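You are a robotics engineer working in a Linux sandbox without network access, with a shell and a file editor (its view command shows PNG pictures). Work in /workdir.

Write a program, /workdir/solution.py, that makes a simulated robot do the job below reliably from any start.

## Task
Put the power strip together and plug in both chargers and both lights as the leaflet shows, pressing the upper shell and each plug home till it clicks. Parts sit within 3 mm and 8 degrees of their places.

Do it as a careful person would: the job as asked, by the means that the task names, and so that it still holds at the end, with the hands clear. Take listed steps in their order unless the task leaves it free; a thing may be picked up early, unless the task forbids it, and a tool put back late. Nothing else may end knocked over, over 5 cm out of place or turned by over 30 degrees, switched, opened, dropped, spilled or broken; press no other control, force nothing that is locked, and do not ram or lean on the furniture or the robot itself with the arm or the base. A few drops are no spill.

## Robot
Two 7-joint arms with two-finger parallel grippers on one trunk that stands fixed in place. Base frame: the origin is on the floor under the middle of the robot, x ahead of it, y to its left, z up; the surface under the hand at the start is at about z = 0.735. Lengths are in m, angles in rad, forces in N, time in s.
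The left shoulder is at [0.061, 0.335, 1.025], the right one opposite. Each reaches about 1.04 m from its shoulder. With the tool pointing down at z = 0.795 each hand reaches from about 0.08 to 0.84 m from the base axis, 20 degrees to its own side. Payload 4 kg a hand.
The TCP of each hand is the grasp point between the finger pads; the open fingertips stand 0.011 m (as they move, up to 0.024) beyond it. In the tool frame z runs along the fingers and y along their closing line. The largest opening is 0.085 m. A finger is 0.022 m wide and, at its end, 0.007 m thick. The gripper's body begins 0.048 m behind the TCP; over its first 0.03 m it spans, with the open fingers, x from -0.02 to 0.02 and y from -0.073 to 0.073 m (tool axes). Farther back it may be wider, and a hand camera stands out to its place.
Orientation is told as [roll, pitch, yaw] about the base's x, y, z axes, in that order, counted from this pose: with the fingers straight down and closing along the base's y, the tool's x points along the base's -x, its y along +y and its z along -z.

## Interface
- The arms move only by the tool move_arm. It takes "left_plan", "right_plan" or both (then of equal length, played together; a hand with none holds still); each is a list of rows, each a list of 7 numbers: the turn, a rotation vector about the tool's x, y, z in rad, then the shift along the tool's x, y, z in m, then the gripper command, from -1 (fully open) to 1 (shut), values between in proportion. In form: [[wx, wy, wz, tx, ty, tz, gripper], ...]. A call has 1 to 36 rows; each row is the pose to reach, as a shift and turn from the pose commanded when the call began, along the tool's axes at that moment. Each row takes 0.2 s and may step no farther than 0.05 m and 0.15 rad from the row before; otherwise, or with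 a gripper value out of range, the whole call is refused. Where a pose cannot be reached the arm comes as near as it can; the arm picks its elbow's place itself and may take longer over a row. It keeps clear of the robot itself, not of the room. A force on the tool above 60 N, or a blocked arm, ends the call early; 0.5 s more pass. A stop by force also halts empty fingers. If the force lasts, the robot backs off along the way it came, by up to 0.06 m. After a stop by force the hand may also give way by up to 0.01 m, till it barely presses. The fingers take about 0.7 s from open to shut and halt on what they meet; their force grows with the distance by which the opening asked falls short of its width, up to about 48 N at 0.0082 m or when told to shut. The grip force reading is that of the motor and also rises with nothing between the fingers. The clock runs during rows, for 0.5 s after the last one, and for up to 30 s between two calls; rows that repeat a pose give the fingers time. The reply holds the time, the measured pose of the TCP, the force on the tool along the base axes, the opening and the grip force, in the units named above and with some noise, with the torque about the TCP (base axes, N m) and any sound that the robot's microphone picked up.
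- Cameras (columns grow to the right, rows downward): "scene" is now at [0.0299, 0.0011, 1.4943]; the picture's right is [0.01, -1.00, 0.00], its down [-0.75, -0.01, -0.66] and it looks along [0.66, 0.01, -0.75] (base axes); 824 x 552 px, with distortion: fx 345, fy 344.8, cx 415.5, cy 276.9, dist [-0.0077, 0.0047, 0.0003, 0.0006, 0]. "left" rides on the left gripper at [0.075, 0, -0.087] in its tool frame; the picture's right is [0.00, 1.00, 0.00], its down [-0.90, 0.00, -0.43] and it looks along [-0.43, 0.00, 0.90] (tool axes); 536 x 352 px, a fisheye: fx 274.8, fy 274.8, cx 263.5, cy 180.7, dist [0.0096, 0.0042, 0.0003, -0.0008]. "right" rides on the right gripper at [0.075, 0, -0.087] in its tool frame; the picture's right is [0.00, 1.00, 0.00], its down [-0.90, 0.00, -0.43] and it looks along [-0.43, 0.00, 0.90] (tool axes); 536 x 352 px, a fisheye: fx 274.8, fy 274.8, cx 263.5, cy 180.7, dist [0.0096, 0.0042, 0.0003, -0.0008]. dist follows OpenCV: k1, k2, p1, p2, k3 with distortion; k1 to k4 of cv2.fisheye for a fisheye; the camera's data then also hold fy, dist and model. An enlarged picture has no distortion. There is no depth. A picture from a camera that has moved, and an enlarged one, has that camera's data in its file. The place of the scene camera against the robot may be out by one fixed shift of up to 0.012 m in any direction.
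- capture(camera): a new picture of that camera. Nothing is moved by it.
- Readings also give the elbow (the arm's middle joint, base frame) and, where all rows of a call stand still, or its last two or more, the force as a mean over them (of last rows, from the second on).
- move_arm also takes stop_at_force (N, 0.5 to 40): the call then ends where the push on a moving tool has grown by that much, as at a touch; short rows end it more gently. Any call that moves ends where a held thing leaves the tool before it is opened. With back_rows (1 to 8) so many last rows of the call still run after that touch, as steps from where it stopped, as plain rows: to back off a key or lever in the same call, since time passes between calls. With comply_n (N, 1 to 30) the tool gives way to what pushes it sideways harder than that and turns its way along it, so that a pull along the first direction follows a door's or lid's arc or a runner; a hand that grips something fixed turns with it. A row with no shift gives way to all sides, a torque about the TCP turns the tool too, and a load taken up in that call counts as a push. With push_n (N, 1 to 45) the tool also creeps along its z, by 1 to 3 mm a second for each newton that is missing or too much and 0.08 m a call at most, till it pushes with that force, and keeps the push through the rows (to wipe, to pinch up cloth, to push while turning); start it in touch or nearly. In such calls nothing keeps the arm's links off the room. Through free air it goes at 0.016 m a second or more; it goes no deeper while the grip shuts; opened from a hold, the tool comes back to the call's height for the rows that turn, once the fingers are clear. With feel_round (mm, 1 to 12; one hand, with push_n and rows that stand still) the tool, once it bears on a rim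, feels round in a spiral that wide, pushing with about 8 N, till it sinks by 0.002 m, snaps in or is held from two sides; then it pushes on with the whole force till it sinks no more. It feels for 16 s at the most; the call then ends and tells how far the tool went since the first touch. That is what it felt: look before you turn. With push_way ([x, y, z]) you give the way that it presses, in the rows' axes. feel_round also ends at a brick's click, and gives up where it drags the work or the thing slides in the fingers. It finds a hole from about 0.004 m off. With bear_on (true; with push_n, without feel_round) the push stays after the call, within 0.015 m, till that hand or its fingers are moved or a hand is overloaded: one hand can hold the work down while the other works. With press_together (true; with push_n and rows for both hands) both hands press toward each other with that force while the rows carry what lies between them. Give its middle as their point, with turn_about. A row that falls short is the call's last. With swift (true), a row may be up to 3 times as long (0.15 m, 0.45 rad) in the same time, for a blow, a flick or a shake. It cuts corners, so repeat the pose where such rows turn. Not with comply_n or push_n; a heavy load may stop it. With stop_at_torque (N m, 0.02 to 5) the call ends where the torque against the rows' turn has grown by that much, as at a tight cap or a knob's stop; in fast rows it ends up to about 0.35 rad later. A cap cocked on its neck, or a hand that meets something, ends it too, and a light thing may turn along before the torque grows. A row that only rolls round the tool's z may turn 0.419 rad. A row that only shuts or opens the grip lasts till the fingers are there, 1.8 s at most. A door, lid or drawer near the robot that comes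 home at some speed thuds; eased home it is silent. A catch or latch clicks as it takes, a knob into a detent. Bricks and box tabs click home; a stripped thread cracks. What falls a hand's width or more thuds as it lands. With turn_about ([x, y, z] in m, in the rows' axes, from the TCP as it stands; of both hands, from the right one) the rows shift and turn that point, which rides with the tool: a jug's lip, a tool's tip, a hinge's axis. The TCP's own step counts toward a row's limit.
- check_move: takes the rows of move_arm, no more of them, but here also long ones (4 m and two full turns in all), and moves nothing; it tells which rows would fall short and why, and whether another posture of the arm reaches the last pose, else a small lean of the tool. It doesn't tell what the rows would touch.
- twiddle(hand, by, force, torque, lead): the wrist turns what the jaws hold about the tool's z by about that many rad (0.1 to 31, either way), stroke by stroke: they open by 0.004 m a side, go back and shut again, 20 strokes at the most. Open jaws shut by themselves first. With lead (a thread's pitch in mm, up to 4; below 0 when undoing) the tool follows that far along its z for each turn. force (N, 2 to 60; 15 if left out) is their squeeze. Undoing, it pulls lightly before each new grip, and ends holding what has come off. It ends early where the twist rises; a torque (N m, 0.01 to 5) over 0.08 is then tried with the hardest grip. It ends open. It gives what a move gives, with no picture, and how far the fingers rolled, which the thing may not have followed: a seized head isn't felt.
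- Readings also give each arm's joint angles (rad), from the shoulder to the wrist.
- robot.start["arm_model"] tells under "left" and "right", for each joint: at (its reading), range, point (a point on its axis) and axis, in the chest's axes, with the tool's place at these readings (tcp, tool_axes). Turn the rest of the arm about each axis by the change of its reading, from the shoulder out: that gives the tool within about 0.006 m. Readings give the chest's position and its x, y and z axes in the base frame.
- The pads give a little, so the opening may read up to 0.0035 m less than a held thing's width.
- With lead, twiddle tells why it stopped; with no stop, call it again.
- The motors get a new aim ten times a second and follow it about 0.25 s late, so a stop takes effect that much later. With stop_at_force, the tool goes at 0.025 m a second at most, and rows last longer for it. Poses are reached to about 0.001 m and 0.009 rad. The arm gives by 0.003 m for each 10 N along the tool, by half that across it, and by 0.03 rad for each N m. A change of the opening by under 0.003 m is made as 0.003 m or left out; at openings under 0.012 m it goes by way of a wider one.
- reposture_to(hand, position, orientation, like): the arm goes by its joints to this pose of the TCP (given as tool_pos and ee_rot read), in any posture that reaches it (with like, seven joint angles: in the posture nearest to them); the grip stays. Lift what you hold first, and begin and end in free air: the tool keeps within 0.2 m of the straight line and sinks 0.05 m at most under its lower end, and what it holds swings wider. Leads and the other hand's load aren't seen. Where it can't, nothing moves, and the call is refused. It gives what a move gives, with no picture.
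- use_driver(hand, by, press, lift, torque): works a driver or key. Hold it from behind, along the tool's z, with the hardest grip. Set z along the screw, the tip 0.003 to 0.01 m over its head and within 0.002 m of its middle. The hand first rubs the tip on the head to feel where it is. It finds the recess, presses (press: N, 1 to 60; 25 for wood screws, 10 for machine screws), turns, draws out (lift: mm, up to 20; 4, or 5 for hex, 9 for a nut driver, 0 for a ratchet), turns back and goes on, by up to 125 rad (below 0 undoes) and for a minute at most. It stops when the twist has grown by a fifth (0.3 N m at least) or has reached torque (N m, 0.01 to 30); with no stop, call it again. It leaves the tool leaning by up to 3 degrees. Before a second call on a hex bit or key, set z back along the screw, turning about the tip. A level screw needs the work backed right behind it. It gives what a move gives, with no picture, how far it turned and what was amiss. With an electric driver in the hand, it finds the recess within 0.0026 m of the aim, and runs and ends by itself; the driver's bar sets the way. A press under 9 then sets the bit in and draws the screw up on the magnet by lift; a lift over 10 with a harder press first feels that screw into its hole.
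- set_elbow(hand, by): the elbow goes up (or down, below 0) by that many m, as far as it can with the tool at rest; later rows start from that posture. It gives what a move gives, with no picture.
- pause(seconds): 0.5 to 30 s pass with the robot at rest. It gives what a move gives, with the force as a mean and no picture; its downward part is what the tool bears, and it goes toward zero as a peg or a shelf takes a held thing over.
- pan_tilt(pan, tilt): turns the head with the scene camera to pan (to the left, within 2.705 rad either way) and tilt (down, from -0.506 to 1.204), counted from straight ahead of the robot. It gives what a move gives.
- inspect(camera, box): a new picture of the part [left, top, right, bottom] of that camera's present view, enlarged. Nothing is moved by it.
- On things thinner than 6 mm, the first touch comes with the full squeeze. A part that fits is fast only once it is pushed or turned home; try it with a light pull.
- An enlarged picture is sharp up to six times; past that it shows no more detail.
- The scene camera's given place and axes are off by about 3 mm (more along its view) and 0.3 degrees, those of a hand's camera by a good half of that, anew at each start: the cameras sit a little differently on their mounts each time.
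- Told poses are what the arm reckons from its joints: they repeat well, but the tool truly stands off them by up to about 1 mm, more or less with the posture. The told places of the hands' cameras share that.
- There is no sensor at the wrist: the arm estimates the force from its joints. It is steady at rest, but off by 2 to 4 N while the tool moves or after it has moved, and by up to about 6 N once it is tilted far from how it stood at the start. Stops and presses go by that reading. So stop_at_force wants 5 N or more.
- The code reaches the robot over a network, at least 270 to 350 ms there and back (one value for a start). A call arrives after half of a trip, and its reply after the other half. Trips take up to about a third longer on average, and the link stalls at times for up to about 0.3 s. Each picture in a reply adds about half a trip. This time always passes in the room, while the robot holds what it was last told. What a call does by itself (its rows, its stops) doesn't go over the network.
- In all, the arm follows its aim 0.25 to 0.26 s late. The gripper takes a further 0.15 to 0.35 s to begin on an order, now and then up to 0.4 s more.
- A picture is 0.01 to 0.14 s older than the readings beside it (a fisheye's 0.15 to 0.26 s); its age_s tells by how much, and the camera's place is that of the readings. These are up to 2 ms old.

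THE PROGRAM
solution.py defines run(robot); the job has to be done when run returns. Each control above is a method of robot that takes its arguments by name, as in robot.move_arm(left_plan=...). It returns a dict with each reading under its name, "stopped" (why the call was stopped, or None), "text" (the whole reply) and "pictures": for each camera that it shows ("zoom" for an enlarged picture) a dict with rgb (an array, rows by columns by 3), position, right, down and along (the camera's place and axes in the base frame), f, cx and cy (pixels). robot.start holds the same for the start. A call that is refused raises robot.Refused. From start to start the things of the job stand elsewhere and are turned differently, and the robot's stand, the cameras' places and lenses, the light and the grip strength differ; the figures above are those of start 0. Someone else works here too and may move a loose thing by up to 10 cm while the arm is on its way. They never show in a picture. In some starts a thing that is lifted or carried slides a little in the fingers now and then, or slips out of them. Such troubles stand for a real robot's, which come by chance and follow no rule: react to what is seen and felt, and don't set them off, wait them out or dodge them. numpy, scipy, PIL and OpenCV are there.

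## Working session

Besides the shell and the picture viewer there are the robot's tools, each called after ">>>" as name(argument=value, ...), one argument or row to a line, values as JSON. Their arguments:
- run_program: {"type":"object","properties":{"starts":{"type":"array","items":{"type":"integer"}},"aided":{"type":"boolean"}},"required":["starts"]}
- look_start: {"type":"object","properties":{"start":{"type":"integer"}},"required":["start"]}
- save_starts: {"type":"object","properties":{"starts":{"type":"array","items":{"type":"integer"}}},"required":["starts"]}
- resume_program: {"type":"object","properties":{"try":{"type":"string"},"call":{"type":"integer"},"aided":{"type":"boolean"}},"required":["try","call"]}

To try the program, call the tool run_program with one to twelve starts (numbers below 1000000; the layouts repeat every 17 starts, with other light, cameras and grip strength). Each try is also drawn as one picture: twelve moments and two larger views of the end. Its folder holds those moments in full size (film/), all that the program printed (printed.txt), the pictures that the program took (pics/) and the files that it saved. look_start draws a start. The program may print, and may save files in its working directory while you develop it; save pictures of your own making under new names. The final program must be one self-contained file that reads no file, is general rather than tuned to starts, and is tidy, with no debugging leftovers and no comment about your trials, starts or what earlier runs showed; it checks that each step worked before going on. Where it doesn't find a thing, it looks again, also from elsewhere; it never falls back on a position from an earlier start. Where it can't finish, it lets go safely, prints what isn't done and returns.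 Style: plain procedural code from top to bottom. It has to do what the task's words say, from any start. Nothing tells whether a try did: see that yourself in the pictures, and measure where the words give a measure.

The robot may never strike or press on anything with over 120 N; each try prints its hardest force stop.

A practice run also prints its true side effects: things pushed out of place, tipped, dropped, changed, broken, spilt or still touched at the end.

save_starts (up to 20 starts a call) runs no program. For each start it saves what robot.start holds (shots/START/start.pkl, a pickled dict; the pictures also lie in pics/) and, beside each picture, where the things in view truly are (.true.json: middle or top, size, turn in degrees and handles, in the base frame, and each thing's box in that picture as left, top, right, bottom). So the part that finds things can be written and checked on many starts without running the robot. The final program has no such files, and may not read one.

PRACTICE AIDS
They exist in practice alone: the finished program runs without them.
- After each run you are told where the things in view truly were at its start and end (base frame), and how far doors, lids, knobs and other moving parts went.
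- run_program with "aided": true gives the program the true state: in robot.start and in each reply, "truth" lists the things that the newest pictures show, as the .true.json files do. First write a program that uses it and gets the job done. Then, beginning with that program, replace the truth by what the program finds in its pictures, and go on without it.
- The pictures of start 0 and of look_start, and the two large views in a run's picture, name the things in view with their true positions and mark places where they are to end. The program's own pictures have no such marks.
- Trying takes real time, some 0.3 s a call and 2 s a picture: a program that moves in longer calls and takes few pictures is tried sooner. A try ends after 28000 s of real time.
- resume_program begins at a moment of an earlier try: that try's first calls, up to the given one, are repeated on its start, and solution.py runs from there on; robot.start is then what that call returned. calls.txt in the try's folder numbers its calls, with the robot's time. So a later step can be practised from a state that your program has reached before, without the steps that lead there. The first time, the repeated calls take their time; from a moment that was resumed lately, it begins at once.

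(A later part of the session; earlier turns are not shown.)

```bash
cd /workdir && cat src/h_look.py; cat dev/debug.py dev/inject.py dev/lg.sh dev/ov.py dev/sub.py
```

```text
# ---------------------------------------------------------------------------
# Looking: with the head camera over the whole table, with the hand cameras from close by.
# ---------------------------------------------------------------------------

LEAST_MERIT = 0.35
LEAST_WEIGHT = 5.0
SEARCH_ORDER = {"upper shell": 1, "contact bar": 2, "socket insert": 3}
CLOSED_STRIP = shape(
    [block(270, 54, (SHELL_FLOOR, STRIP_TOP - 0.1), "grey")] + JIG["solids"][:10],
    [(rectangle(x, 0, STRIP_TOP - 0.1, length, width), "grey") for x, length, width in WINDOWS]
    + [(circle(x, y, STRIP_TOP - 0.2, 2.7), "grey") for x in SOCKETS for y in (-9.5, 9.5)]
    + [(rectangle(108, 0, STRIP_TOP - 0.2, 5, 12.8), "teal")], even=False)


def tint(world, camera, views):
    cast = np.mean([colour_cast(view) for view in views], 0)
    world[camera]["cast"] = world[camera]["cast"] * cast
    for view in views:
        view["image"] /= np.float32(cast)


def scene_views(world):
    """Two overlapping enlarged pictures of the board and the table around it, with the arms out of the way."""
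    for hand in HANDS:
        park(world, hand)
    return [enlarge(world, "scene", apply(world["strip"], [(x, y, 0) for x in span for y in (-120, 300)]))
            for span in ((-430, 100), (-40, 520))]


def calibrate(world, hand):
    """Finds the error of a hand camera's mount, and the strip's exact place, from three sides of the jig."""
    views, side = [], SIDE[hand]
    for yaw, x in ((0.25, -100), (QUARTER, -130), (np.pi, -80)):
        travel(world, hand, tool_pose(apply(world["strip"], (side * x, 0, 92)), side * yaw), FULL_OPENING)
        views.append(enlarge(world, hand, apply(world["strip"], [(side * x, y, 3) for x in (-150, -60) for y in (-45, 45)])))
    tint(world, hand, views)
    error, world["strip"], score = correct_camera(world, views, (2, 2, 2, 0.3, 0.3, 0.3, 8, 8, 1), (12, 5, 2, 2, 1, 1, 0.7, 0.7))
    if score < 0.2:
        raise Trouble(f"the {hand} hand's camera doesn't find the jig")
    world[hand]["mount_error"] = world[hand]["mount_error"] @ error


def get_bearings(world):
    """Finds the board, the leaflet and the parts, and the errors of the three cameras."""
    for hand in HANDS:
        unwind(world, hand)
    whole = enlarge(world, "scene", [(x, y, TABLE_HEIGHT) for x in (450, 950) for y in (-600, 600)])
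    tint(world, "scene", [whole])
    world["strip"] = seen = find_board(whole)[0]
    world["leaflet"] = seen @ LEAFLET_PLACE
    views = scene_views(world)
    for hand in HANDS:
        calibrate(world, hand)
    for view in views:
        view["pose"] = world["strip"] @ inv(seen) @ view["pose"]
    correct_camera(world, views, (3, 3, 5, 0.3, 0.3, 0.3, 1e-3, 1e-3, 1e-3), (5, 2, 1))
    world["scene"]["mount_error"] = inv(views[0]["told"]) @ views[0]["pose"]
    whole["pose"] = whole["told"] @ world["scene"]["mount_error"]
    place = world["strip"] @ LEAFLET_PLACE
    found, score, _ = fit_pose(LEAFLET, place, [whole], (15, 10, 1, 2, 0.5, 3), reaches=(30, 10, 4, 2))
    world["leaflet"] = found if score > 0.15 else place
    survey(world, views)
    for kind, axis in (("contact bar", -EY), ("socket insert", EX)):
        things = [thing for thing in world["things"] if thing["kind"] == kind and thing["pose"] is not None]
        finds = [{key: thing[key] for key in ("pose", "last", "flat")} for thing in things]
        for thing, find in zip(things, sorted(finds, key=lambda find: (inv(world["strip"]) @ find["pose"])[:3, 3] @ axis)):
            thing.update(find)
    world["ready"] = True


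def note_pose(world, thing, pose, views):
    """Takes a fitted pose as a thing's own: laid flat where the pictures allow it, and not turned end for end."""
    body, others = body_of(thing), scenery(world, thing)
    middle = apply(pose, body["middle"])
    up = pose[:3, np.abs(pose[2, :3]).argmax()]
    thing["flat"] = thing["measured"] = False
    if abs(up[2]) > np.cos(0.25):
        flat = moved(pose, turn=np.cross(up, EZ) / up[2] * abs(up[2]) ** 0.667, about=middle)
        gap = min(apply(flat, body["skin"])[:, 2].min(), flat[2, 3]) - support_height(world, middle)
        ray = middle - views[0]["pose"][:3, 3]
        in_holder = thing["kind"] == "stick lamp" and flat[2, 2] > 0.9
        lying = -12 < gap < 7 and not in_holder and not over_strip(world, middle)
        flat = moved(flat, -gap * lying * ray / min(ray[2], -30))
        flat, score, _ = fit_pose(body, flat, views, (2, 2, 0.3 if lying else 3, 0.1, 0.1, 5), others, (2.5, 1, 0.8))
        if score > 0.85 * fit_pose(body, pose, views, (1, 1, 1, 2, 2, 2), others, (0.8,))[1]:
            pose, thing["flat"] = flat, not over_strip(world, middle)
    before = thing.get("last", world["strip"])
    if body["even"] and pose[:3, 0] @ before[:3, 0] + pose[:3, 1] @ before[:3, 1] < 0:
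        pose = pose @ frame(turn=(0, 0, np.pi))
    thing["pose"] = thing["last"] = pose


def in_sight(world, thing):
    """Whether a thing isn't covered by parts that went in after it."""
    if not thing["done"] or "clicks" in KINDS[thing["kind"]]:
        return True
    return not is_done(world, "socket insert" if thing["kind"] == "contact bar" else "upper shell")


def survey(world, views):
    """Checks things against pictures of the whole board, and looks for those that aren't where they were.

    A part that was put in counts as undone only if it is plainly seen elsewhere.
    """
    doubtful = []
    for thing in world["things"]:
        if thing["pose"] is None or in_sight(world, thing) and max(
                judge(body_of(thing), thing["pose"], view, scenery(world, thing), (1, 1, 1, 2, 2, 2), (2, 1))[1]
                for view in views) < 0.45:
            doubtful.append(thing)
    for thing in doubtful:
        thing["pose"] = thing["pose"] if thing["done"] else None
    for thing in sorted(doubtful, key=lambda thing: (thing["done"], SEARCH_ORDER.get(thing["kind"], 0))):
        finds = [(*search_view(world, thing, view, apply(world["strip"], (0, 90, 15)), 560), view) for view in views]
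        pose, merit, weight, view = max(finds, key=lambda find: find[2])
        if thing["done"] and merit > 0.6 and weight > 4 * LEAST_WEIGHT:
            thing["done"] = alike(body_of(thing), pose, thing["pose"], 10, np.inf if body_of(thing)["even"] else 0.3)
        if not thing["done"] and merit > LEAST_MERIT and weight > LEAST_WEIGHT:
            note_pose(world, thing, pose, [view])


def share_shown(thing, pose, view):
    """How much of a thing at a pose lies in a hand's picture, and how much of it the hand leaves in sight."""
    points = apply(pose, surface_points(body_of(thing)["solids"], [8] * 9))
    inside = in_picture(view, project(view, apply(inv(view["pose"]), points)))
    return inside.mean(), (inside & ~hidden_by(*view["hand"][0], view["pose"][:3, 3], points)).mean()


def refit(world, thing, view, radius):
    """Measures a thing in a close picture, where it was or near there. Returns whether it is seen."""
    body, others = body_of(thing), scenery(world, thing)
    pose, merit, weight = judge_both_ways(body, thing["pose"], view, others, (3, 3, 3, 8, 8, 8), (6, 2.5, 1, 0.8))
    if merit < 0.6 or not thing["flat"] or not alike(body, pose, thing["pose"], 5, 0.2):
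        rival = search_view(world, thing, view, centre_of(thing), radius)
        if rival[2] > 1.15 * max(weight, 0):
            pose, merit, weight = rival
    seen = merit > LEAST_MERIT and weight > LEAST_WEIGHT and (
        alike(body, pose, thing["pose"], 15, 0.5)
        or alike(body, pose, thing["pose"], radius, np.inf) and share_shown(thing, pose, view)[0] > 0.95)
    if seen:
        note_pose(world, thing, pose, [view])
        thing.update(measured=True, missed=[])
    return seen


def neighbours(world, thing, gap):
    """The other loose things within a gap of a thing, the nearest first."""
    others = [other for other in world["things"] if other is not thing and other["pose"] is not None and not other["done"]]
    gaps = [distance_to(body_of(other), other["pose"], apply(thing["pose"], body_of(thing)["skin"])).min() for other in others]
    return [others[index] for index in np.argsort(gaps) if gaps[index] < gap]


def look_closely(world, hand, thing):
    """Measures a thing, and the loose things beside it, with a hand's camera."""
    beside = neighbours(world, thing, 22)
    points = [apply(each["pose"], body_of(each)["skin"]) for each in [thing] + beside]
    view = enlarge(world, hand, np.vstack(points), 10 if beside else 22)
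    if not refit(world, thing, view, 40):
        thing["missed"].append(centre_of(thing))
        thing.update(pose=None, fallen=thing["fallen"] or len(thing["missed"]) > 1)
        raise Trouble(f"the {thing['kind']} isn't where it was")
    for other in beside:
        if share_shown(other, other["pose"], view)[1] > 0.7:
            refit(world, other, view, 15)


def look_from_above(world, point, distance):
    """Brings the camera of the hand that can do it most easily over a point. Returns that hand."""
    options = []
    for hand, yaw, lean in itertools.product(HANDS, np.arange(0.3, 3.4, 0.5), (0, 0.35, 0.7)):
        outward = unit((point - world[hand]["shoulder"]) * (1, 1, 0))
        pose = tool_pose((0, 0, 0), SIDE[hand] * yaw, lean * np.cross(outward, EZ))
        camera = pose @ world[hand]["mount"]
        pose[:3, 3] = point - apply(camera, (0, 0, distance))
        cost = strain(world, hand, pose[:3, :3], pose[None, :3, 3])[0] + 2 * camera[2, 2]
        options.append((cost + off_by(pose, world[hand]["pose"])[0] / 1000, hand, pose))
    cost, hand, pose = min(options, key=lambda option: option[0])
    if np.isinf(cost):
        raise Trouble("neither hand reaches a place to look from")
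    travel(world, hand, pose, FULL_OPENING)
    return hand


def make_sure_of(world, thing):
    """Looks at a thing from above, unless it has been measured or plainly lies flat."""
    if not thing["measured"] and (thing["fallen"] or not thing["flat"] or times_missed(thing, thing["pose"])):
        distance = max(190, 1.1 * np.ptp(body_of(thing)["skin"][:, 0]))
        look_closely(world, look_from_above(world, centre_of(thing), distance), thing)


def find_again(world, thing):
    """Looks for a thing with the head camera and then, place by place, with the hand cameras."""
    survey(world, scene_views(world))
    places = [apply(world["strip"], (x, y, 15)) for x in (-300, -100, 100, 300) for y in (-20, 170)]
    last = thing.get("last", world["strip"])[:3, 3]
    for place in sorted(places, key=lambda place: np.linalg.norm(place - last)):
        if thing["pose"] is not None:
            return
        hand = look_from_above(world, place, 280)
        view = enlarge(world, hand, place + 140 * SIGNS * (1, 1, 0))
        pose, merit, weight = search_view(world, thing, view, place, 200)
        if merit > LEAST_MERIT and weight > LEAST_WEIGHT:
            note_pose(world, thing, pose, [view])
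    if thing["pose"] is None:
        raise Trouble(f"the {thing['kind']} is nowhere to be seen")


def arm_error(world, hand):
    """The move from the strip's place to where a hand sees it; it makes up for errors of the arm and its camera."""
    strip, closed = world["strip"], is_done(world, "upper shell")
    view = enlarge(world, hand, apply(strip, [(x, y, 0) for x in (-220, 220) for y in (-60, 170)]))
    others = [(body, pose) for body, pose in scenery(world)[2:]
              if not closed or apply(inv(strip), pose[:3, 3])[2] > STRIP_TOP - 3]
    pose, score, support = fit_pose(CLOSED_STRIP if closed else JIG, strip, [view], (1.5, 1.5, 0.5, 0.6, 0.6, 0.6),
                                    others, (2.5, 1, 0.7, 0.7), about=view["pose"][:3, 3])
    return pose @ inv(strip) if score > 0.15 and support > 8 else np.eye(4)


def look_at_load(world, hand):
    """Measures how the held thing sits in the fingers; it may have slid or turned between the pads."""
    arm, thing = world[hand], world[hand]["load"]
    held, body = arm["pose"] @ inv(arm["grasp"]), body_of(thing)
    view = enlarge(world, hand, apply(held, body["skin"]), 18)
    across = unit(arm["pose"][:3, 1] * (1, 1, 0))
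    axes = axes_frame(arm["pose"][:3, 3], np.cross(across, EZ), across, EZ)
    slides = KINDS[thing["kind"]].get("slides", (6, 0.5, 6, 1, 20, 1))
    pose, score, support = fit_pose(body, held, [view], np.minimum(slides, (2, 1, 1.5, 1, 3, 1)), (), (4, 1.5, 0.8, 0.6), axes)
    slid = fit_pose(body, held, [view], slides, (), (12, 5, 2, 1, 0.6), axes)
    if slid[2] > 1.15 * support + 2:
        pose, score, support = slid
    if score < 0.2:
        raise Trouble(f"the {thing['kind']} isn't seen in the fingers")
    thing["pose"], arm["grasp"] = pose, inv(pose) @ arm["pose"]


def seated(world, hand, thing, goal):
    """Whether a hand's picture shows a thing at its goal."""
    body = body_of(thing)
    view = enlarge(world, hand, apply(goal, body["skin"]), 15)
    pose, score, _ = fit_pose(body, goal, [view], (2, 2, 3, 5, 5, 5), scenery(world, thing), (4, 1.5, 0.8))
    gap, twist = off_by(pose @ frame(body["middle"]), goal @ frame(body["middle"]))
    return score > 0.22 and gap < 2.5 and twist < 0.07

# ---- development only ----
import pickle as _pickle, time as _time, traceback as _tb
np.set_printoptions(precision=2, suppress=True, linewidth=200)
_LOG = []
_W = []
_print = print
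def dbg(*a):
    with open("log.txt", "a") as f: _print(*a, file=f)
_follow, _enlarge = follow, enlarge
def follow(world, hand, poses, opening=None, touching=False, **options):
    rb = world["robot"]
    r = _follow(world, hand, poses, opening, touching, **options)
    a = world[hand]; L = rb.last
    extra = " | ".join(l for l in L["text"].splitlines() if not re.match("clock|left|right|chest|head|truth|stopped", l))[:200]
    dbg("  #%d t%.0f %s" % (rb.n, L["clock"], hand[0]), a["pose"][:3, 3].round(1), "e", (a["pose"][:3, 3] - poses[-1][:3, 3]).round(1), (1000 * turn_of(a["pose"] @ inv(poses[-1]))).round().astype(int), "F", a["force"].round().astype(int), "w%.1f %.0fN" % (a["width"], L[hand + "_gripper_force"]), *options.values(), "STOP " + r[11:90].replace("the force on the tool changed by as much as was asked", "touch") if r else "", extra)
    return r
def _state(world):
    return _pickle.loads(_pickle.dumps({k: v for k, v in world.items() if k != "robot"}))
def _flush(): _pickle.dump(_LOG, open("log.pkl", "wb"))
def enlarge(world, camera, points, margin=0.0):
    v = _enlarge(world, camera, points, margin)
    L = world["robot"].last_any
    _LOG.append(dict(n=world["robot"].n, camera=camera, told=v["told"], tool=world[camera]["pose"].copy(), width=world[camera].get("width"), err=world[camera]["mount_error"], truth=L.get("truth"), cast=world[camera]["cast"], state=_state(world), fits=[], tag=_tb.extract_stack()[-2].name))
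    _flush()
    dbg("  #%d pic %d %s f %.0f" % (world["robot"].n, len(_LOG) - 1, camera, v["f"]), _LOG[-1]["tag"])
    return v
class _Spy:
    def __init__(self, robot):
        self.r = robot; self.start = robot.start; self.Refused = robot.Refused; self.n = 0; self.last = self.last_any = robot.start
    def __getattr__(self, name):
        def call(**k):
            try: r = getattr(self.r, name)(**k)
            except self.Refused as e:
                dbg("  REFUSED", name, e); raise
            finally: self.n += 1
            self.last_any = r
            if "clock" in r: self.last = r
            if name == "check_move" and "fall short" in r["text"]: dbg("  check:", r["text"][:160])
            if name == "reposture_to": dbg("  repost", k["hand"], r[k["hand"] + "_joint angles"], r["stopped"])
            return r
        return call
_new_world = new_world
def new_world(robot):
    w = _new_world(_Spy(robot)); _W.append(w); return w
def _name(body):
    return next((k for k, v in KINDS.items() if v["body"] is body), None) or next((k for k, v in globals().items() if v is body), "?")
_fit_pose = fit_pose
def fit_pose(body, pose, views, spread, others=(), reaches=(4, 1.5, 0.8), axes=np.eye(4), **k):
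    r = _fit_pose(body, pose, views, spread, others, reaches, axes, **k)
    st = [f.name for f in _tb.extract_stack()]
    if "search_view" not in st and "survey" not in st and _LOG:
        d = axes[:3, :3].T @ (apply(r[0], body["middle"]) - apply(pose, body["middle"]))
        dbg("     fit", st[-2], _name(body), "d", d.round(1), "deg", np.degrees(axes[:3, :3].T @ turn_of(r[0] @ inv(pose))).round(1), "sc %.2f sup %.0f" % r[1:])
        _LOG[-1]["fits"].append((st[-2], _name(body), pose, r[0])); _flush()
    return r
def _wrap(name, before=None, after=None):
    f = globals()[name]
    def g(*a, **k):
        t = _time.process_time()
        if before: before(*a, **k)
        r = f(*a, **k)
        if after: after(r, _time.process_time() - t, *a, **k)
        return r
    globals()[name] = g
_NAMES = {'contact bar': 'brass contact bar', 'green charger': 'green travel charger', 'pink charger': 'pink travel charger', 'night light': 'orange night light', 'stick lamp': 'purple stick lamp'}
def _vs_truth(thing):
    tr = _LOG[-1]["truth"] if _LOG else None
    if thing["pose"] is None: return "NONE"
    c = centre_of(thing); s = "%s tilt %.0f" % (c.round(1), np.degrees(np.arccos(np.clip(thing["pose"][2, 2], -1, 1))))
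    cand = [x for x in tr or [] if x["name"] == _NAMES.get(thing["kind"], thing["kind"])]
    if not cand: return s
    b = min(cand, key=lambda x: np.linalg.norm(1000 * np.array(x["centre"]) - c))
    return s + " /%s err %s" % (b["tilt"], (c - 1000 * np.array(b["centre"])).round(1))
def _show(w, p, pose):
    def one(T):
        n = pose_numbers(w, p['hand'], T); return f"yaw {np.degrees(n[3]):.0f} lean {np.degrees(np.linalg.norm(n[4:])):.0f}{'H' if T[2,0]>0.05 else 'L' if T[2,0]<-0.05 else ''} r{wrist_turn(w,p['hand'],T)[1]:.0f}"
    return f"{p['hand'][0]} {'' if p['seated'] else 'STAGE '}worth {p['worth']:.1f} w{p['width']:.0f}/{p['opening']:.0f} tip {apply(p['grasp'],(0,0,fingertip(p['width']))).round()} pick {one(pose@p['grasp'])} place {one(p['target']@p['grasp'])}"
_wrap("advance", before=lambda w, t: (dbg("== %s (call %d)" % (t["kind"], w["robot"].n)), _pickle.dump(_state(w), open("state%d.pkl" % w["robot"].n, "wb"))))
_wrap("choose_plan", after=lambda r, dt, w, t, *a: dbg("  PLAN", t["kind"], r and _show(w, r, t["pose"]), "%.1fs" % dt))
_wrap("seated", after=lambda r, dt, *a: dbg("  SEATED", r))
_wrap("refit", after=lambda r, dt, w, t, *a: dbg("  LOOK", t["kind"], r, _vs_truth(t), "flat" if t.get("flat") else "", "%.1fs" % dt))
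_wrap("look_at_load", after=lambda r, dt, w, h, *a: dbg("  LOAD", _vs_truth(w[h]["load"]) if w[h]["load"] else None, r))
_old = {}
_wrap("survey", before=lambda w, v: _old.update({id(t): t["pose"] for t in w["things"]}), after=lambda r, dt, w, v: [dbg("  SURVEY", t["kind"], _vs_truth(t), "flat" if t.get("flat") else "") for t in w["things"] if t["pose"] is None or t["pose"] is not _old[id(t)]] + [dbg("  SURVEYED %.1fs" % dt)])
_wrap("search_view", after=lambda r, dt, w, t, *a: t["done"] and dbg("  DOUBT", t["kind"], "%.2f %.0f" % r[1:]))
_wrap("correct_camera", after=lambda r, dt, *a: dbg("  CAMERA", r[0][:3, 3], np.degrees(turn_of(r[0])), "strip", r[1][:3, 3], np.degrees(turn_of(r[1]))[2].round(2), "sc %.2f" % r[2]))
def print(*a):
    _print(*a); dbg("PRINT", *a)

# ---- practice only: drops parts on the way ----
_DROP_KINDS = set(KINDS) - {"contact bar"}
_DROP_SHARE = 0.55
_dice = []
_go = go
def go(world, hand, goal, **options):
    arm = world[hand]; t = arm["load"]
    if not _dice: _dice.append(np.random.default_rng(int(world["robot"].start["pictures"]["scene"]["rgb"].sum())))
    if t and options.get("step") == 32.0 and t["kind"] in _DROP_KINDS and not t.get("injected"):
        t["injected"] = True
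        if _dice[0].random() < _DROP_SHARE:
            poses = poses_between(world, hand, arm["aim"], goal, 32.0) + [goal] * 3
            k = min(33, int(_dice[0].integers(0, len(poses) - 3)))
            rows = rows_for(arm["aim"], poses[:k], arm["opening"]) + rows_for(arm["aim"], poses[k:k + 3], arm["width"] + 10)
            note_readings(world, world["robot"].move_arm(**{hand + "_plan": rows}))
            arm.update(aim=arm["pose"], opening=arm["width"])
            dbg("INJECT", t["kind"], "%d/%d" % (k, len(poses) - 3), arm["pose"][:3, 3].round())
            raise Trouble(f"the {lose_load(arm)['kind']} was dropped for practice")
    return _go(world, hand, goal, **options)
MOST_TRIES = 8
#!/bin/bash
# lg.sh <run folder prefix> [from pattern]: compact log
f=$(ls -d /workdir/runs/$1* | head -1)/log.txt
if [ -n "$2" ]; then sed -n "/$2/,\$p" $f; else cat $f; fi | grep -v "fit note_pose" | sed -e 's/  */ /g' -e 's/\[ /[/g' -e 's/\. / /g' -e 's/\.\]/]/g' -e 's/ \]/]/g'
# ov.py run start cols scale pic... : overlays of the fits recorded for pictures
exec(open('/workdir/dev/dv.py').read())
def body_named(n): return KINDS[n]['body'] if n in KINDS else globals()[n]
def overlay(e,raw=False):
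    v=LV(e); 
    if e['camera']!='scene': v['hand']=[(hand_cover(e['width']),e['tool'])]
    last={}
    for who,name,p0,p in e['fits']: last[name]=p
    im=cv2.imread(e['path'])
    if not raw: im=draw(v,[(body_named(n),p) for n,p in last.items()],im,covers_in(v,[]))
    cv2.putText(im,f"#{e['n']} {e['tag']}",(4,16),0,0.5,(255,255,255),1)
    return im
if __name__=='__main__':
    L=LOG(int(sys.argv[1]),sys.argv[2])
    mont([overlay(L[int(a.rstrip('r'))],a.endswith('r')) for a in sys.argv[5:]],int(sys.argv[3]),scale=float(sys.argv[4]))
def sub(f,a,b,n=1):
    f='/workdir/src/'+f+'.py' if '/' not in f else f
    s=open(f).read(); assert s.count(a)>=1,(f,a); assert n==0 or s.count(a)==n,(f,a,s.count(a)); open(f,'w').write(s.replace(a,b))
def redef(f,name,text):
    import re
    f='/workdir/src/'+f+'.py'; s=open(f).read()
    m=re.search(r'^def '+name+r'\(.*?(?=\n\n\n|\n*\Z)',s,re.S|re.M); assert m,(f,name)
    open(f,'w').write(s[:m.start()]+text.strip('\n')+s[m.end():])
```

```bash
cd /workdir && dev/lg.sh 018_start34 "== upper shell" | head -120; ls runs/018_start34 | head -40
```

```text
== upper shell (call 225)
 PLAN upper shell l worth 1.2 w54/68 tip [0 0 12] pick yaw 180 lean 0 r615 place yaw 90 lean 0 r653 1.2s
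 #227 t463 l [671 315.2 820.2] e [0.3 -0.3 -1.1] [-5 2 -2] F [1 -1 0] w68.5 0N 
 #228 pic 69 left f 339 look_closely
 fit judge upper shell d [-0.5 0.7 -0.1] deg [-0 -0.3 -0.2] sc 0.66 sup 590
 fit judge upper shell d [1.7 0 1.1] deg [0.2 0.1 -0] sc 0.79 sup 336
 LOOK upper shell True [670.1 316.2 758.5] tilt 0 /0 err [0.1 1.2 -0.5] flat 0.3s
 #229 t465 l [670.1 316.1 806.9] e [-0 -0.1 -0.6] [-5 1 1] F [0 -2 0] w68.5 0N 
 #230 t467 l [669.4 315.8 775] e [-0.7 -0.4 -1] [3 3 1] F [0 0 2] w68.5 0N 8.0 
 #231 t469 l [669.7 315.8 775.5] e [-0.4 -0.4 -0.5] [3 1 2] F [2 -1 2] w53.9 38N 
 #232 t470 l [670.2 316.4 823.2] e [0.1 0.2 -0.1] [3 1 2] F [-1 -1 -2] w53.9 38N 
 #233 t475 l [559 -9.3 833.1] e [-0.5 0.1 -0.6] [1 -4 1] F [-1 -1 -2] w53.9 38N 
 #234 pic 70 left f 323 look_at_load
 fit look_at_load upper shell d [0.5 -0.2 -2.1] deg [-0.2 0 -0.1] sc 0.61 sup 371
 fit look_at_load upper shell d [0.5 -0.2 -2.2] deg [-0.2 0 -0.1] sc 0.60 sup 369
 LOAD [559.3 -9.2 814] tilt 0 /0 err [1.3 1.8 -0] None
 #235 pic 71 left f 250 arm_error
 fit arm_error JIG d [1.4 0.4 0] deg [0.1 -0.1 -0.1] sc 0.53 sup 118
 #236 t478 l [610.9 -9.3 832.8] e [0.1 0.1 -0.8] [0 1 2] F [0 -1 -1] w53.9 39N 
 #237 t480 l [611.4 -9.6 820] e [0.6 -0.2 -0] [0 1 2] F [-2 -1 1] w53.9 39N 8.0 
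 #238 t485 l [611.6 -9.4 784] e [0.8 -0 5] [-10 0 0] F [-1 2 8] w53.9 38N 8.0 
 #239 t487 l [611.8 -9.6 783.8] e [1.3 -0.7 10] [-3 -3 0] F [-4 4 15] w53.9 39N 
 #240 t489 l [611.9 -9.6 783.5] e [2.5 -1.7 14.9] [-5 -6 0] F [-4 1 19] w53.9 39N 
 #241 t490 l [611.9 -9.4 783.3] e [3.4 -2 19.9] [-5 -6 0] F [-5 2 26] w53.9 39N 
 #242 t492 l [612.1 -9.5 783] e [4.7 -2.7 24.8] [-8 -11 1] F [-6 4 32] w53.9 39N 
 #243 t494 l [612.3 -9.6 779.8] e [6.5 -3.9 26.8] [-14 -13 -1] F [-3 1 35] w53.9 39N 
 #244 t496 l [612.2 -9.8 774.4] e [7 -4.4 26.6] [-15 -13 -1] F [-3 -1 35] w53.9 39N 
 #245 t499 l [611.5 -9.3 775.5] e [0.7 0.1 1.1] [-5 -1 2] F [1 -1 2] w53.9 47N 
 #246 t500 l [610.4 -9.1 774.3] e [-0.4 0.3 -0.1] [-5 -1 2] F [-3 -2 1] w61.1 0N 
 #247 t502 l [611.2 -9.4 818.8] e [0.4 -0 -0.6] [-5 -1 2] F [-1 0 1] w61.1 0N 
PRINT Trouble: the upper shell isn't home
 #248 t506 l [380.7 480.4 1000.5] e [0.7 0.4 0.5] [-1 3 -1] F [-1 -1 0] w61.1 0N 
== upper shell (call 248)
 #249 t510 r [574.7 29.5 937.3] e [0.3 0.7 -1] [-1 1 -1] F [0 -2 -1] w85.3 0N 
 #250 pic 72 right f 517 look_closely
 fit judge upper shell d [-1.6 -1.3 8.3] deg [-0.3 0 0.2] sc 0.76 sup 948
 fit judge upper shell d [-0.1 -0 0.4] deg [0.1 0.1 0] sc 0.71 sup 482
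 LOOK upper shell True [609.9 -10.5 765.2] tilt 0 /1 err [-0.1 0.5 0.2] 23.5s
 #251 t536 r [609.8 -10 830.4] e [0.3 -0.2 -0.2] [2 -2 4] F [-2 -1 -1] w38.1 0N 
 #252 t540 r [609.9 -9.8 802.6] e [0.4 -0 5] [0 0 4] F [-2 0 2] w38.1 0N 8.0 STOP row 10 (right hand): touch; the 
 #253 t542 r [610.1 -9.7 802.4] e [0.7 0.1 5] [2 -2 4] F [-4 0 8] w38.1 1N 
 #254 t543 r [610.3 -9.7 802.1] e [1.3 0 9.9] [2 -4 4] F [-5 -2 14] w38.4 2N 
 #255 t545 r [610.4 -9.4 801.4] e [2.1 0.7 14.4] [1 -5 4] F [-6 -3 21] w38.7 4N 
 #256 t548 r [610.2 -9.1 801.5] e [2.8 1.6 19.7] [3 -3 4] F [-6 -3 27] w37.2 9N 
 #257 t549 r [610.3 -9 801.4] e [3.9 2.4 24.8] [3 -4 2] F [-8 -5 34] w37.2 9N 
 #258 t551 r [610.2 -9 801.4] e [5.2 3.3 30] [5 -7 4] F [-7 -4 40] w37.2 10N 
 #259 t553 r [610.1 -9 801.3] e [6.3 4.1 34.4] [7 -9 4] F [-7 -4 46] w37.2 10N 
 #260 t554 r [609.9 -8.9 801.2] e [7.4 4.9 36.3] [8 -10 4] F [-6 -3 48] w37.5 12N 
 #261 t556 r [609.6 -8.9 801.5] e [8.2 5.6 37.9] [11 -14 2] F [-5 -2 49] w38.1 13N 
 #262 t559 r [609.7 -9.3 802.8] e [0.2 0.5 1.3] [2 0 2] F [-2 -1 4] w35.7 1N 
 #263 t560 r [609.3 -9.9 826.6] e [-0.2 -0.1 -19] [0 3 2] F [0 -2 0] w38.1 0N STOP row 3 (right hand): the held thing left the tool; the commanded pose is now the 
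PRINT Trouble: the right hand was stopped: stopped in row 3 (right hand): the held thing left the tool; the commanded pose is now the measured one
 #264 t564 r [380 -480.2 1000.7] e [0 -0.2 0.7] [-3 1 5] F [1 1 -2] w38.1 0N 
== upper shell (call 264)
 #265 t567 r [610.2 -10.4 831] e [0.7 -0.6 0.4] [0 0 2] F [2 -1 -1] w38.1 0N 
 #266 t571 r [610.3 -9.6 802.4] e [0.8 0.2 4.8] [0 0 2] F [0 -1 1] w38.4 0N 8.0 STOP row 10 (right hand): touch; the 
 #267 t572 r [610 -9.6 802.2] e [0.8 0.2 5] [2 -3 2] F [1 -1 6] w38.4 0N 
 #268 t574 r [610.4 -9.5 801.9] e [1.4 0.4 9.9] [2 -3 2] F [-1 -3 13] w38.7 2N 
 #269 t576 r [610.5 -9.1 801.5] e [2.1 1.2 14.7] [4 -5 2] F [-2 -3 20] w38.7 3N 
 #270 t578 r [610.2 -8.9 801.6] e [2.6 1.9 20] [5 -5 3] F [-3 -4 27] w37.2 9N 
 #271 t580 r [610.2 -8.9 801.5] e [3.9 2.5 25.1] [5 -5 3] F [-4 -5 34] w37.2 10N 
 #272 t582 r [610.1 -8.8 801.5] e [5 3.5 30.3] [9 -9 4] F [-3 -4 40] w37.2 10N 
 #273 t583 r [610 -8.8 801.4] e [6.1 4.2 34.5] [10 -11 4] F [-3 -4 45] w37.2 11N 
 #274 t585 r [609.9 -8.7 801.5] e [7.2 5.1 37.1] [10 -14 4] F [-2 -4 47] w37.5 12N 
 #275 t586 r [609.8 -8.7 801.5] e [8.1 5.7 38.8] [12 -16 3] F [-3 -3 49] w38.1 14N 
 #276 t589 r [609.7 -8.9 802.9] e [0.2 0.9 1.4] [2 0 4] F [1 -1 3] w35.3 1N 
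 #277 t590 r [610.5 -9.5 826.8] e [1 0.3 -18.8] [0 2 4] F [-1 -1 -2] w38.1 0N STOP row 3 (right hand): the held thing left the tool; the commanded pose is now the 
PRINT Trouble: the right hand was stopped: stopped in row 3 (right hand): the held thing left the tool; the commanded pose is now the measured one
 #278 t594 r [379.6 -480.1 1000.2] e [-0.4 -0.1 0.2] [-3 -1 1] F [0 0 -1] w38.1 0N 
== upper shell (call 278)
 #279 t598 r [609.6 -9.6 830.5] e [0.1 0.2 -0.1] [2 1 -2] F [2 -1 -2] w38.1 0N 
 #280 t601 r [610 -9.8 802.5] e [0.5 -0 4.9] [2 1 -2] F [1 -1 0] w38.1 0N 8.0 STOP row 10 (right hand): touch; the 
 #281 t603 r [610.1 -9.4 802.3] e [0.9 0.4 5] [2 -2 -2] F [0 -2 6] w38.1 0N 
 #282 t605 r [610.2 -9.3 802] e [1.4 0.8 9.9] [4 -2 -2] F [-2 -2 13] w38.7 2N 
 #283 t607 r [610.3 -9.1 801.7] e [2.4 1.4 14.8] [5 -4 -2] F [-2 -2 20] w38.7 4N 
 #284 t609 r [609.6 -9.2 801.6] e [2.6 1.7 19.9] [5 -7 0] F [-2 -2 27] w37.2 10N 
 #285 t611 r [609.7 -9.1 801.5] e [3.5 2.2 25] [5 -7 0] F [-3 -4 34] w37.2 10N 
 #286 t613 r [609.7 -9 801.5] e [4.8 3.2 30.2] [7 -9 0] F [-4 -4 40] w37.2 9N 
 #287 t614 r [609.5 -9 801.4] e [5.9 4 34.3] [11 -11 0] F [-3 -3 46] w37.2 10N 
 #288 t616 r [609.3 -9 801.4] e [6.9 4.6 36.2] [11 -14 0] F [-2 -3 47] w37.5 12N 
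 #289 t617 r [609.2 -9 801.3] e [7.8 5.3 37.5] [12 -14 0] F [-3 -3 49] w38.1 12N 
 #290 t620 r [609.3 -8.9 802.6] e [-0.2 0.9 1.3] [4 0 -1] F [2 1 3] w35.7 1N 
 #291 t621 r [609.5 -10 826.6] e [-0 -0.2 -19] [2 2 -1] F [0 0 0] w38.1 0N STOP row 3 (right hand): the held thing left the tool; the commanded pose is now the 
PRINT Trouble: the right hand was stopped: stopped in row 3 (right hand): the held thing left the tool; the commanded pose is now the measured one
 #292 t625 r [379.4 -479.8 999.9] e [-0.6 0.2 -0.1] [3 -1 1] F [0 1 0] w38.1 0N 
== upper shell (call 292)
 #293 t629 r [609.8 -9.6 830.5] e [0.3 0.2 -0.1] [-4 0 0] F [0 -1 1] w38.1 0N 
 #294 t632 r [610.3 -9.9 802.3] e [0.8 -0.1 4.7] [-4 0 0] F [-2 -2 8] w38.4 1N 8.0 
 #295 t633 r [610.3 -9.8 802.1] e [1.2 0.3 9.7] [-2 -2 0] F [-2 -3 14] w38.7 3N 
 #296 t636 r [610.8 -9.3 801.9] e [2.2 1.3 14.7] [5 0 2] F [-4 -3 22] w36.0 3N 
 #297 t638 r [610.5 -9.3 801.7] e [2.7 1.9 19.7] [4 -2 2] F [-5 -4 28] w36.3 4N 
 #298 t640 r [610.2 -9.1 801.5] e [3.4 2.9 24.7] [5 -5 2] F [-6 -4 35] w36.9 6N 
 #299 t642 r [610 -9.1 801.3] e [4.5 3.8 29.7] [7 -7 2] F [-7 -5 41] w37.2 9N 
 #300 t644 r [609.4 -9.2 801.1] e [5.5 4.7 34.3] [9 -14 2] F [-8 -5 48] w37.5 12N 
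 #301 t645 r [608.7 -9.3 800.9] e [6.5 5.6 36.4] [9 -21 1] F [-8 -4 50] w38.1 12N 
 #302 t648 r [609.8 -10.5 790.5] e [9.4 5.3 27.5] [24 -26 -8] F [-4 -3 15] w45.0 10N STOP row 3 (right hand): the held thing left the tool; the commanded pose is now the 
 #303 t650 r [602.3 -12.4 799.2] e [-7.2 -2.6 8.7] [25 -33 -11] F [0 -1 4] w39.7 1N STOP row 4 (right hand): the held thing left the tool; the commanded pose is now the 
 #304 t652 r [606.3 -11.2 843] e [-3.2 -1.4 -2.6] [26 -35 -12] F [1 -1 -2] w38.4 0N 
PRINT Trouble: the upper shell doesn't click
 #305 t656 r [381.6 -480.1 1001.8] e [1.6 -0.1 1.8] [-4 0 -1] F [1 -1 -2] w38.4 0N 
== upper shell (call 305)
 #306 t660 r [573.8 27.3 948.1] e [1.2 -0.2 1.1] [-1 4 0] F [-2 -1 -3] w85.3 0N 
 #307 pic 73 right f 516 look_closely
 fit judge upper shell d [0.5 1.5 -0.7] deg [-0.5 -0.1 -0.4] sc 0.78 sup 989
 fit judge upper shell d [-0.1 -0.1 0.4] deg [0.1 0.1 0] sc 0.73 sup 514
 LOOK upper shell True [610.3 -8.9 764.9] tilt 0 /1 err [-0.7 0.1 -0.1] 25.7s
 #308 t689 r [609.2 -10.3 830.3] e [-0.3 -0.5 -0.3] [-3 3 4] F [2 0 -1] w38.1 0N 
 #309 t692 r [610 -9.2 802.4] e [0.5 0.6 4.8] [-4 0 2] F [-2 -1 4] w38.1 0N 8.0 
 #310 t694 r [610.4 -9 802.2] e [1.8 1 9.8] [-2 -2 2] F [-3 -2 11] w38.4 2N 
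 #311 t696 r [610.7 -8.9 801.5] e [3.1 1.5 14.3] [2 -2 2] F [-3 -2 16] w38.7 3N 
 #312 t698 r [610.4 -8.7 801.6] e [3.8 2.1 19.6] [2 -3 4] F [-4 -2 24] w37.2 9N 
 #313 t700 r [610.3 -8.8 801.6] e [5.1 2.6 24.8] [3 -7 4] F [-4 -3 30] w37.2 10N 
 #314 t702 r [610.2 -8.8 801.5] e [6.3 3.2 29.9] [5 -11 4] F [-3 -3 38] w37.2 9N 
 #315 t703 r [610.2 -8.8 801.4] e [7.4 3.9 35] [5 -9 4] F [-5 -5 45] w37.2 10N 
 #316 t705 r [610 -8.9 801.4] e [8.9 4.9 37.4] [7 -14 4] F [-4 -3 46] w38.1 13N 
 #317 t707 r [606.8 -9 796.7] e [6.9 5.4 34.6] [16 -14 5] F [-6 -4 45] w52.1 23N 
 #318 t708 r [605.5 -8.9 799.9] e [7.3 6.5 40] [18 -27 3] F [-8 -4 52] w39.7 16N 
 #319 t711 r [609.7 -9.2 802.4] e [0.2 0.6 2.5] [4 4 2] F [-1 -2 3] w36.0 0N 
 #320 t712 r [609.2 -9.4 823.8] e [-0.3 0.4 -21.8] [0 3 2] F [0 0 0] w36.9 0N STOP row 3 (right hand): the held thing left the tool; the commanded pose is now the 
PRINT Trouble: the right hand was stopped: stopped in row 3 (right hand): the held thing left the tool; the commanded pose is now the measured one
calls.txt
film
film.png
log.pkl
log.txt
pics
printed.txt
solution.py
state109.pkl
state118.pkl
state155.pkl
state164.pkl
state172.pkl
state18.pkl
state192.pkl
state208.pkl
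state218.pkl
state225.pkl
state248.pkl
state264.pkl
state278.pkl
state292.pkl
state305.pkl
state321.pkl
state335.pkl
state35.pkl
state51.pkl
state60.pkl
state80.pkl
state89.pkl
```

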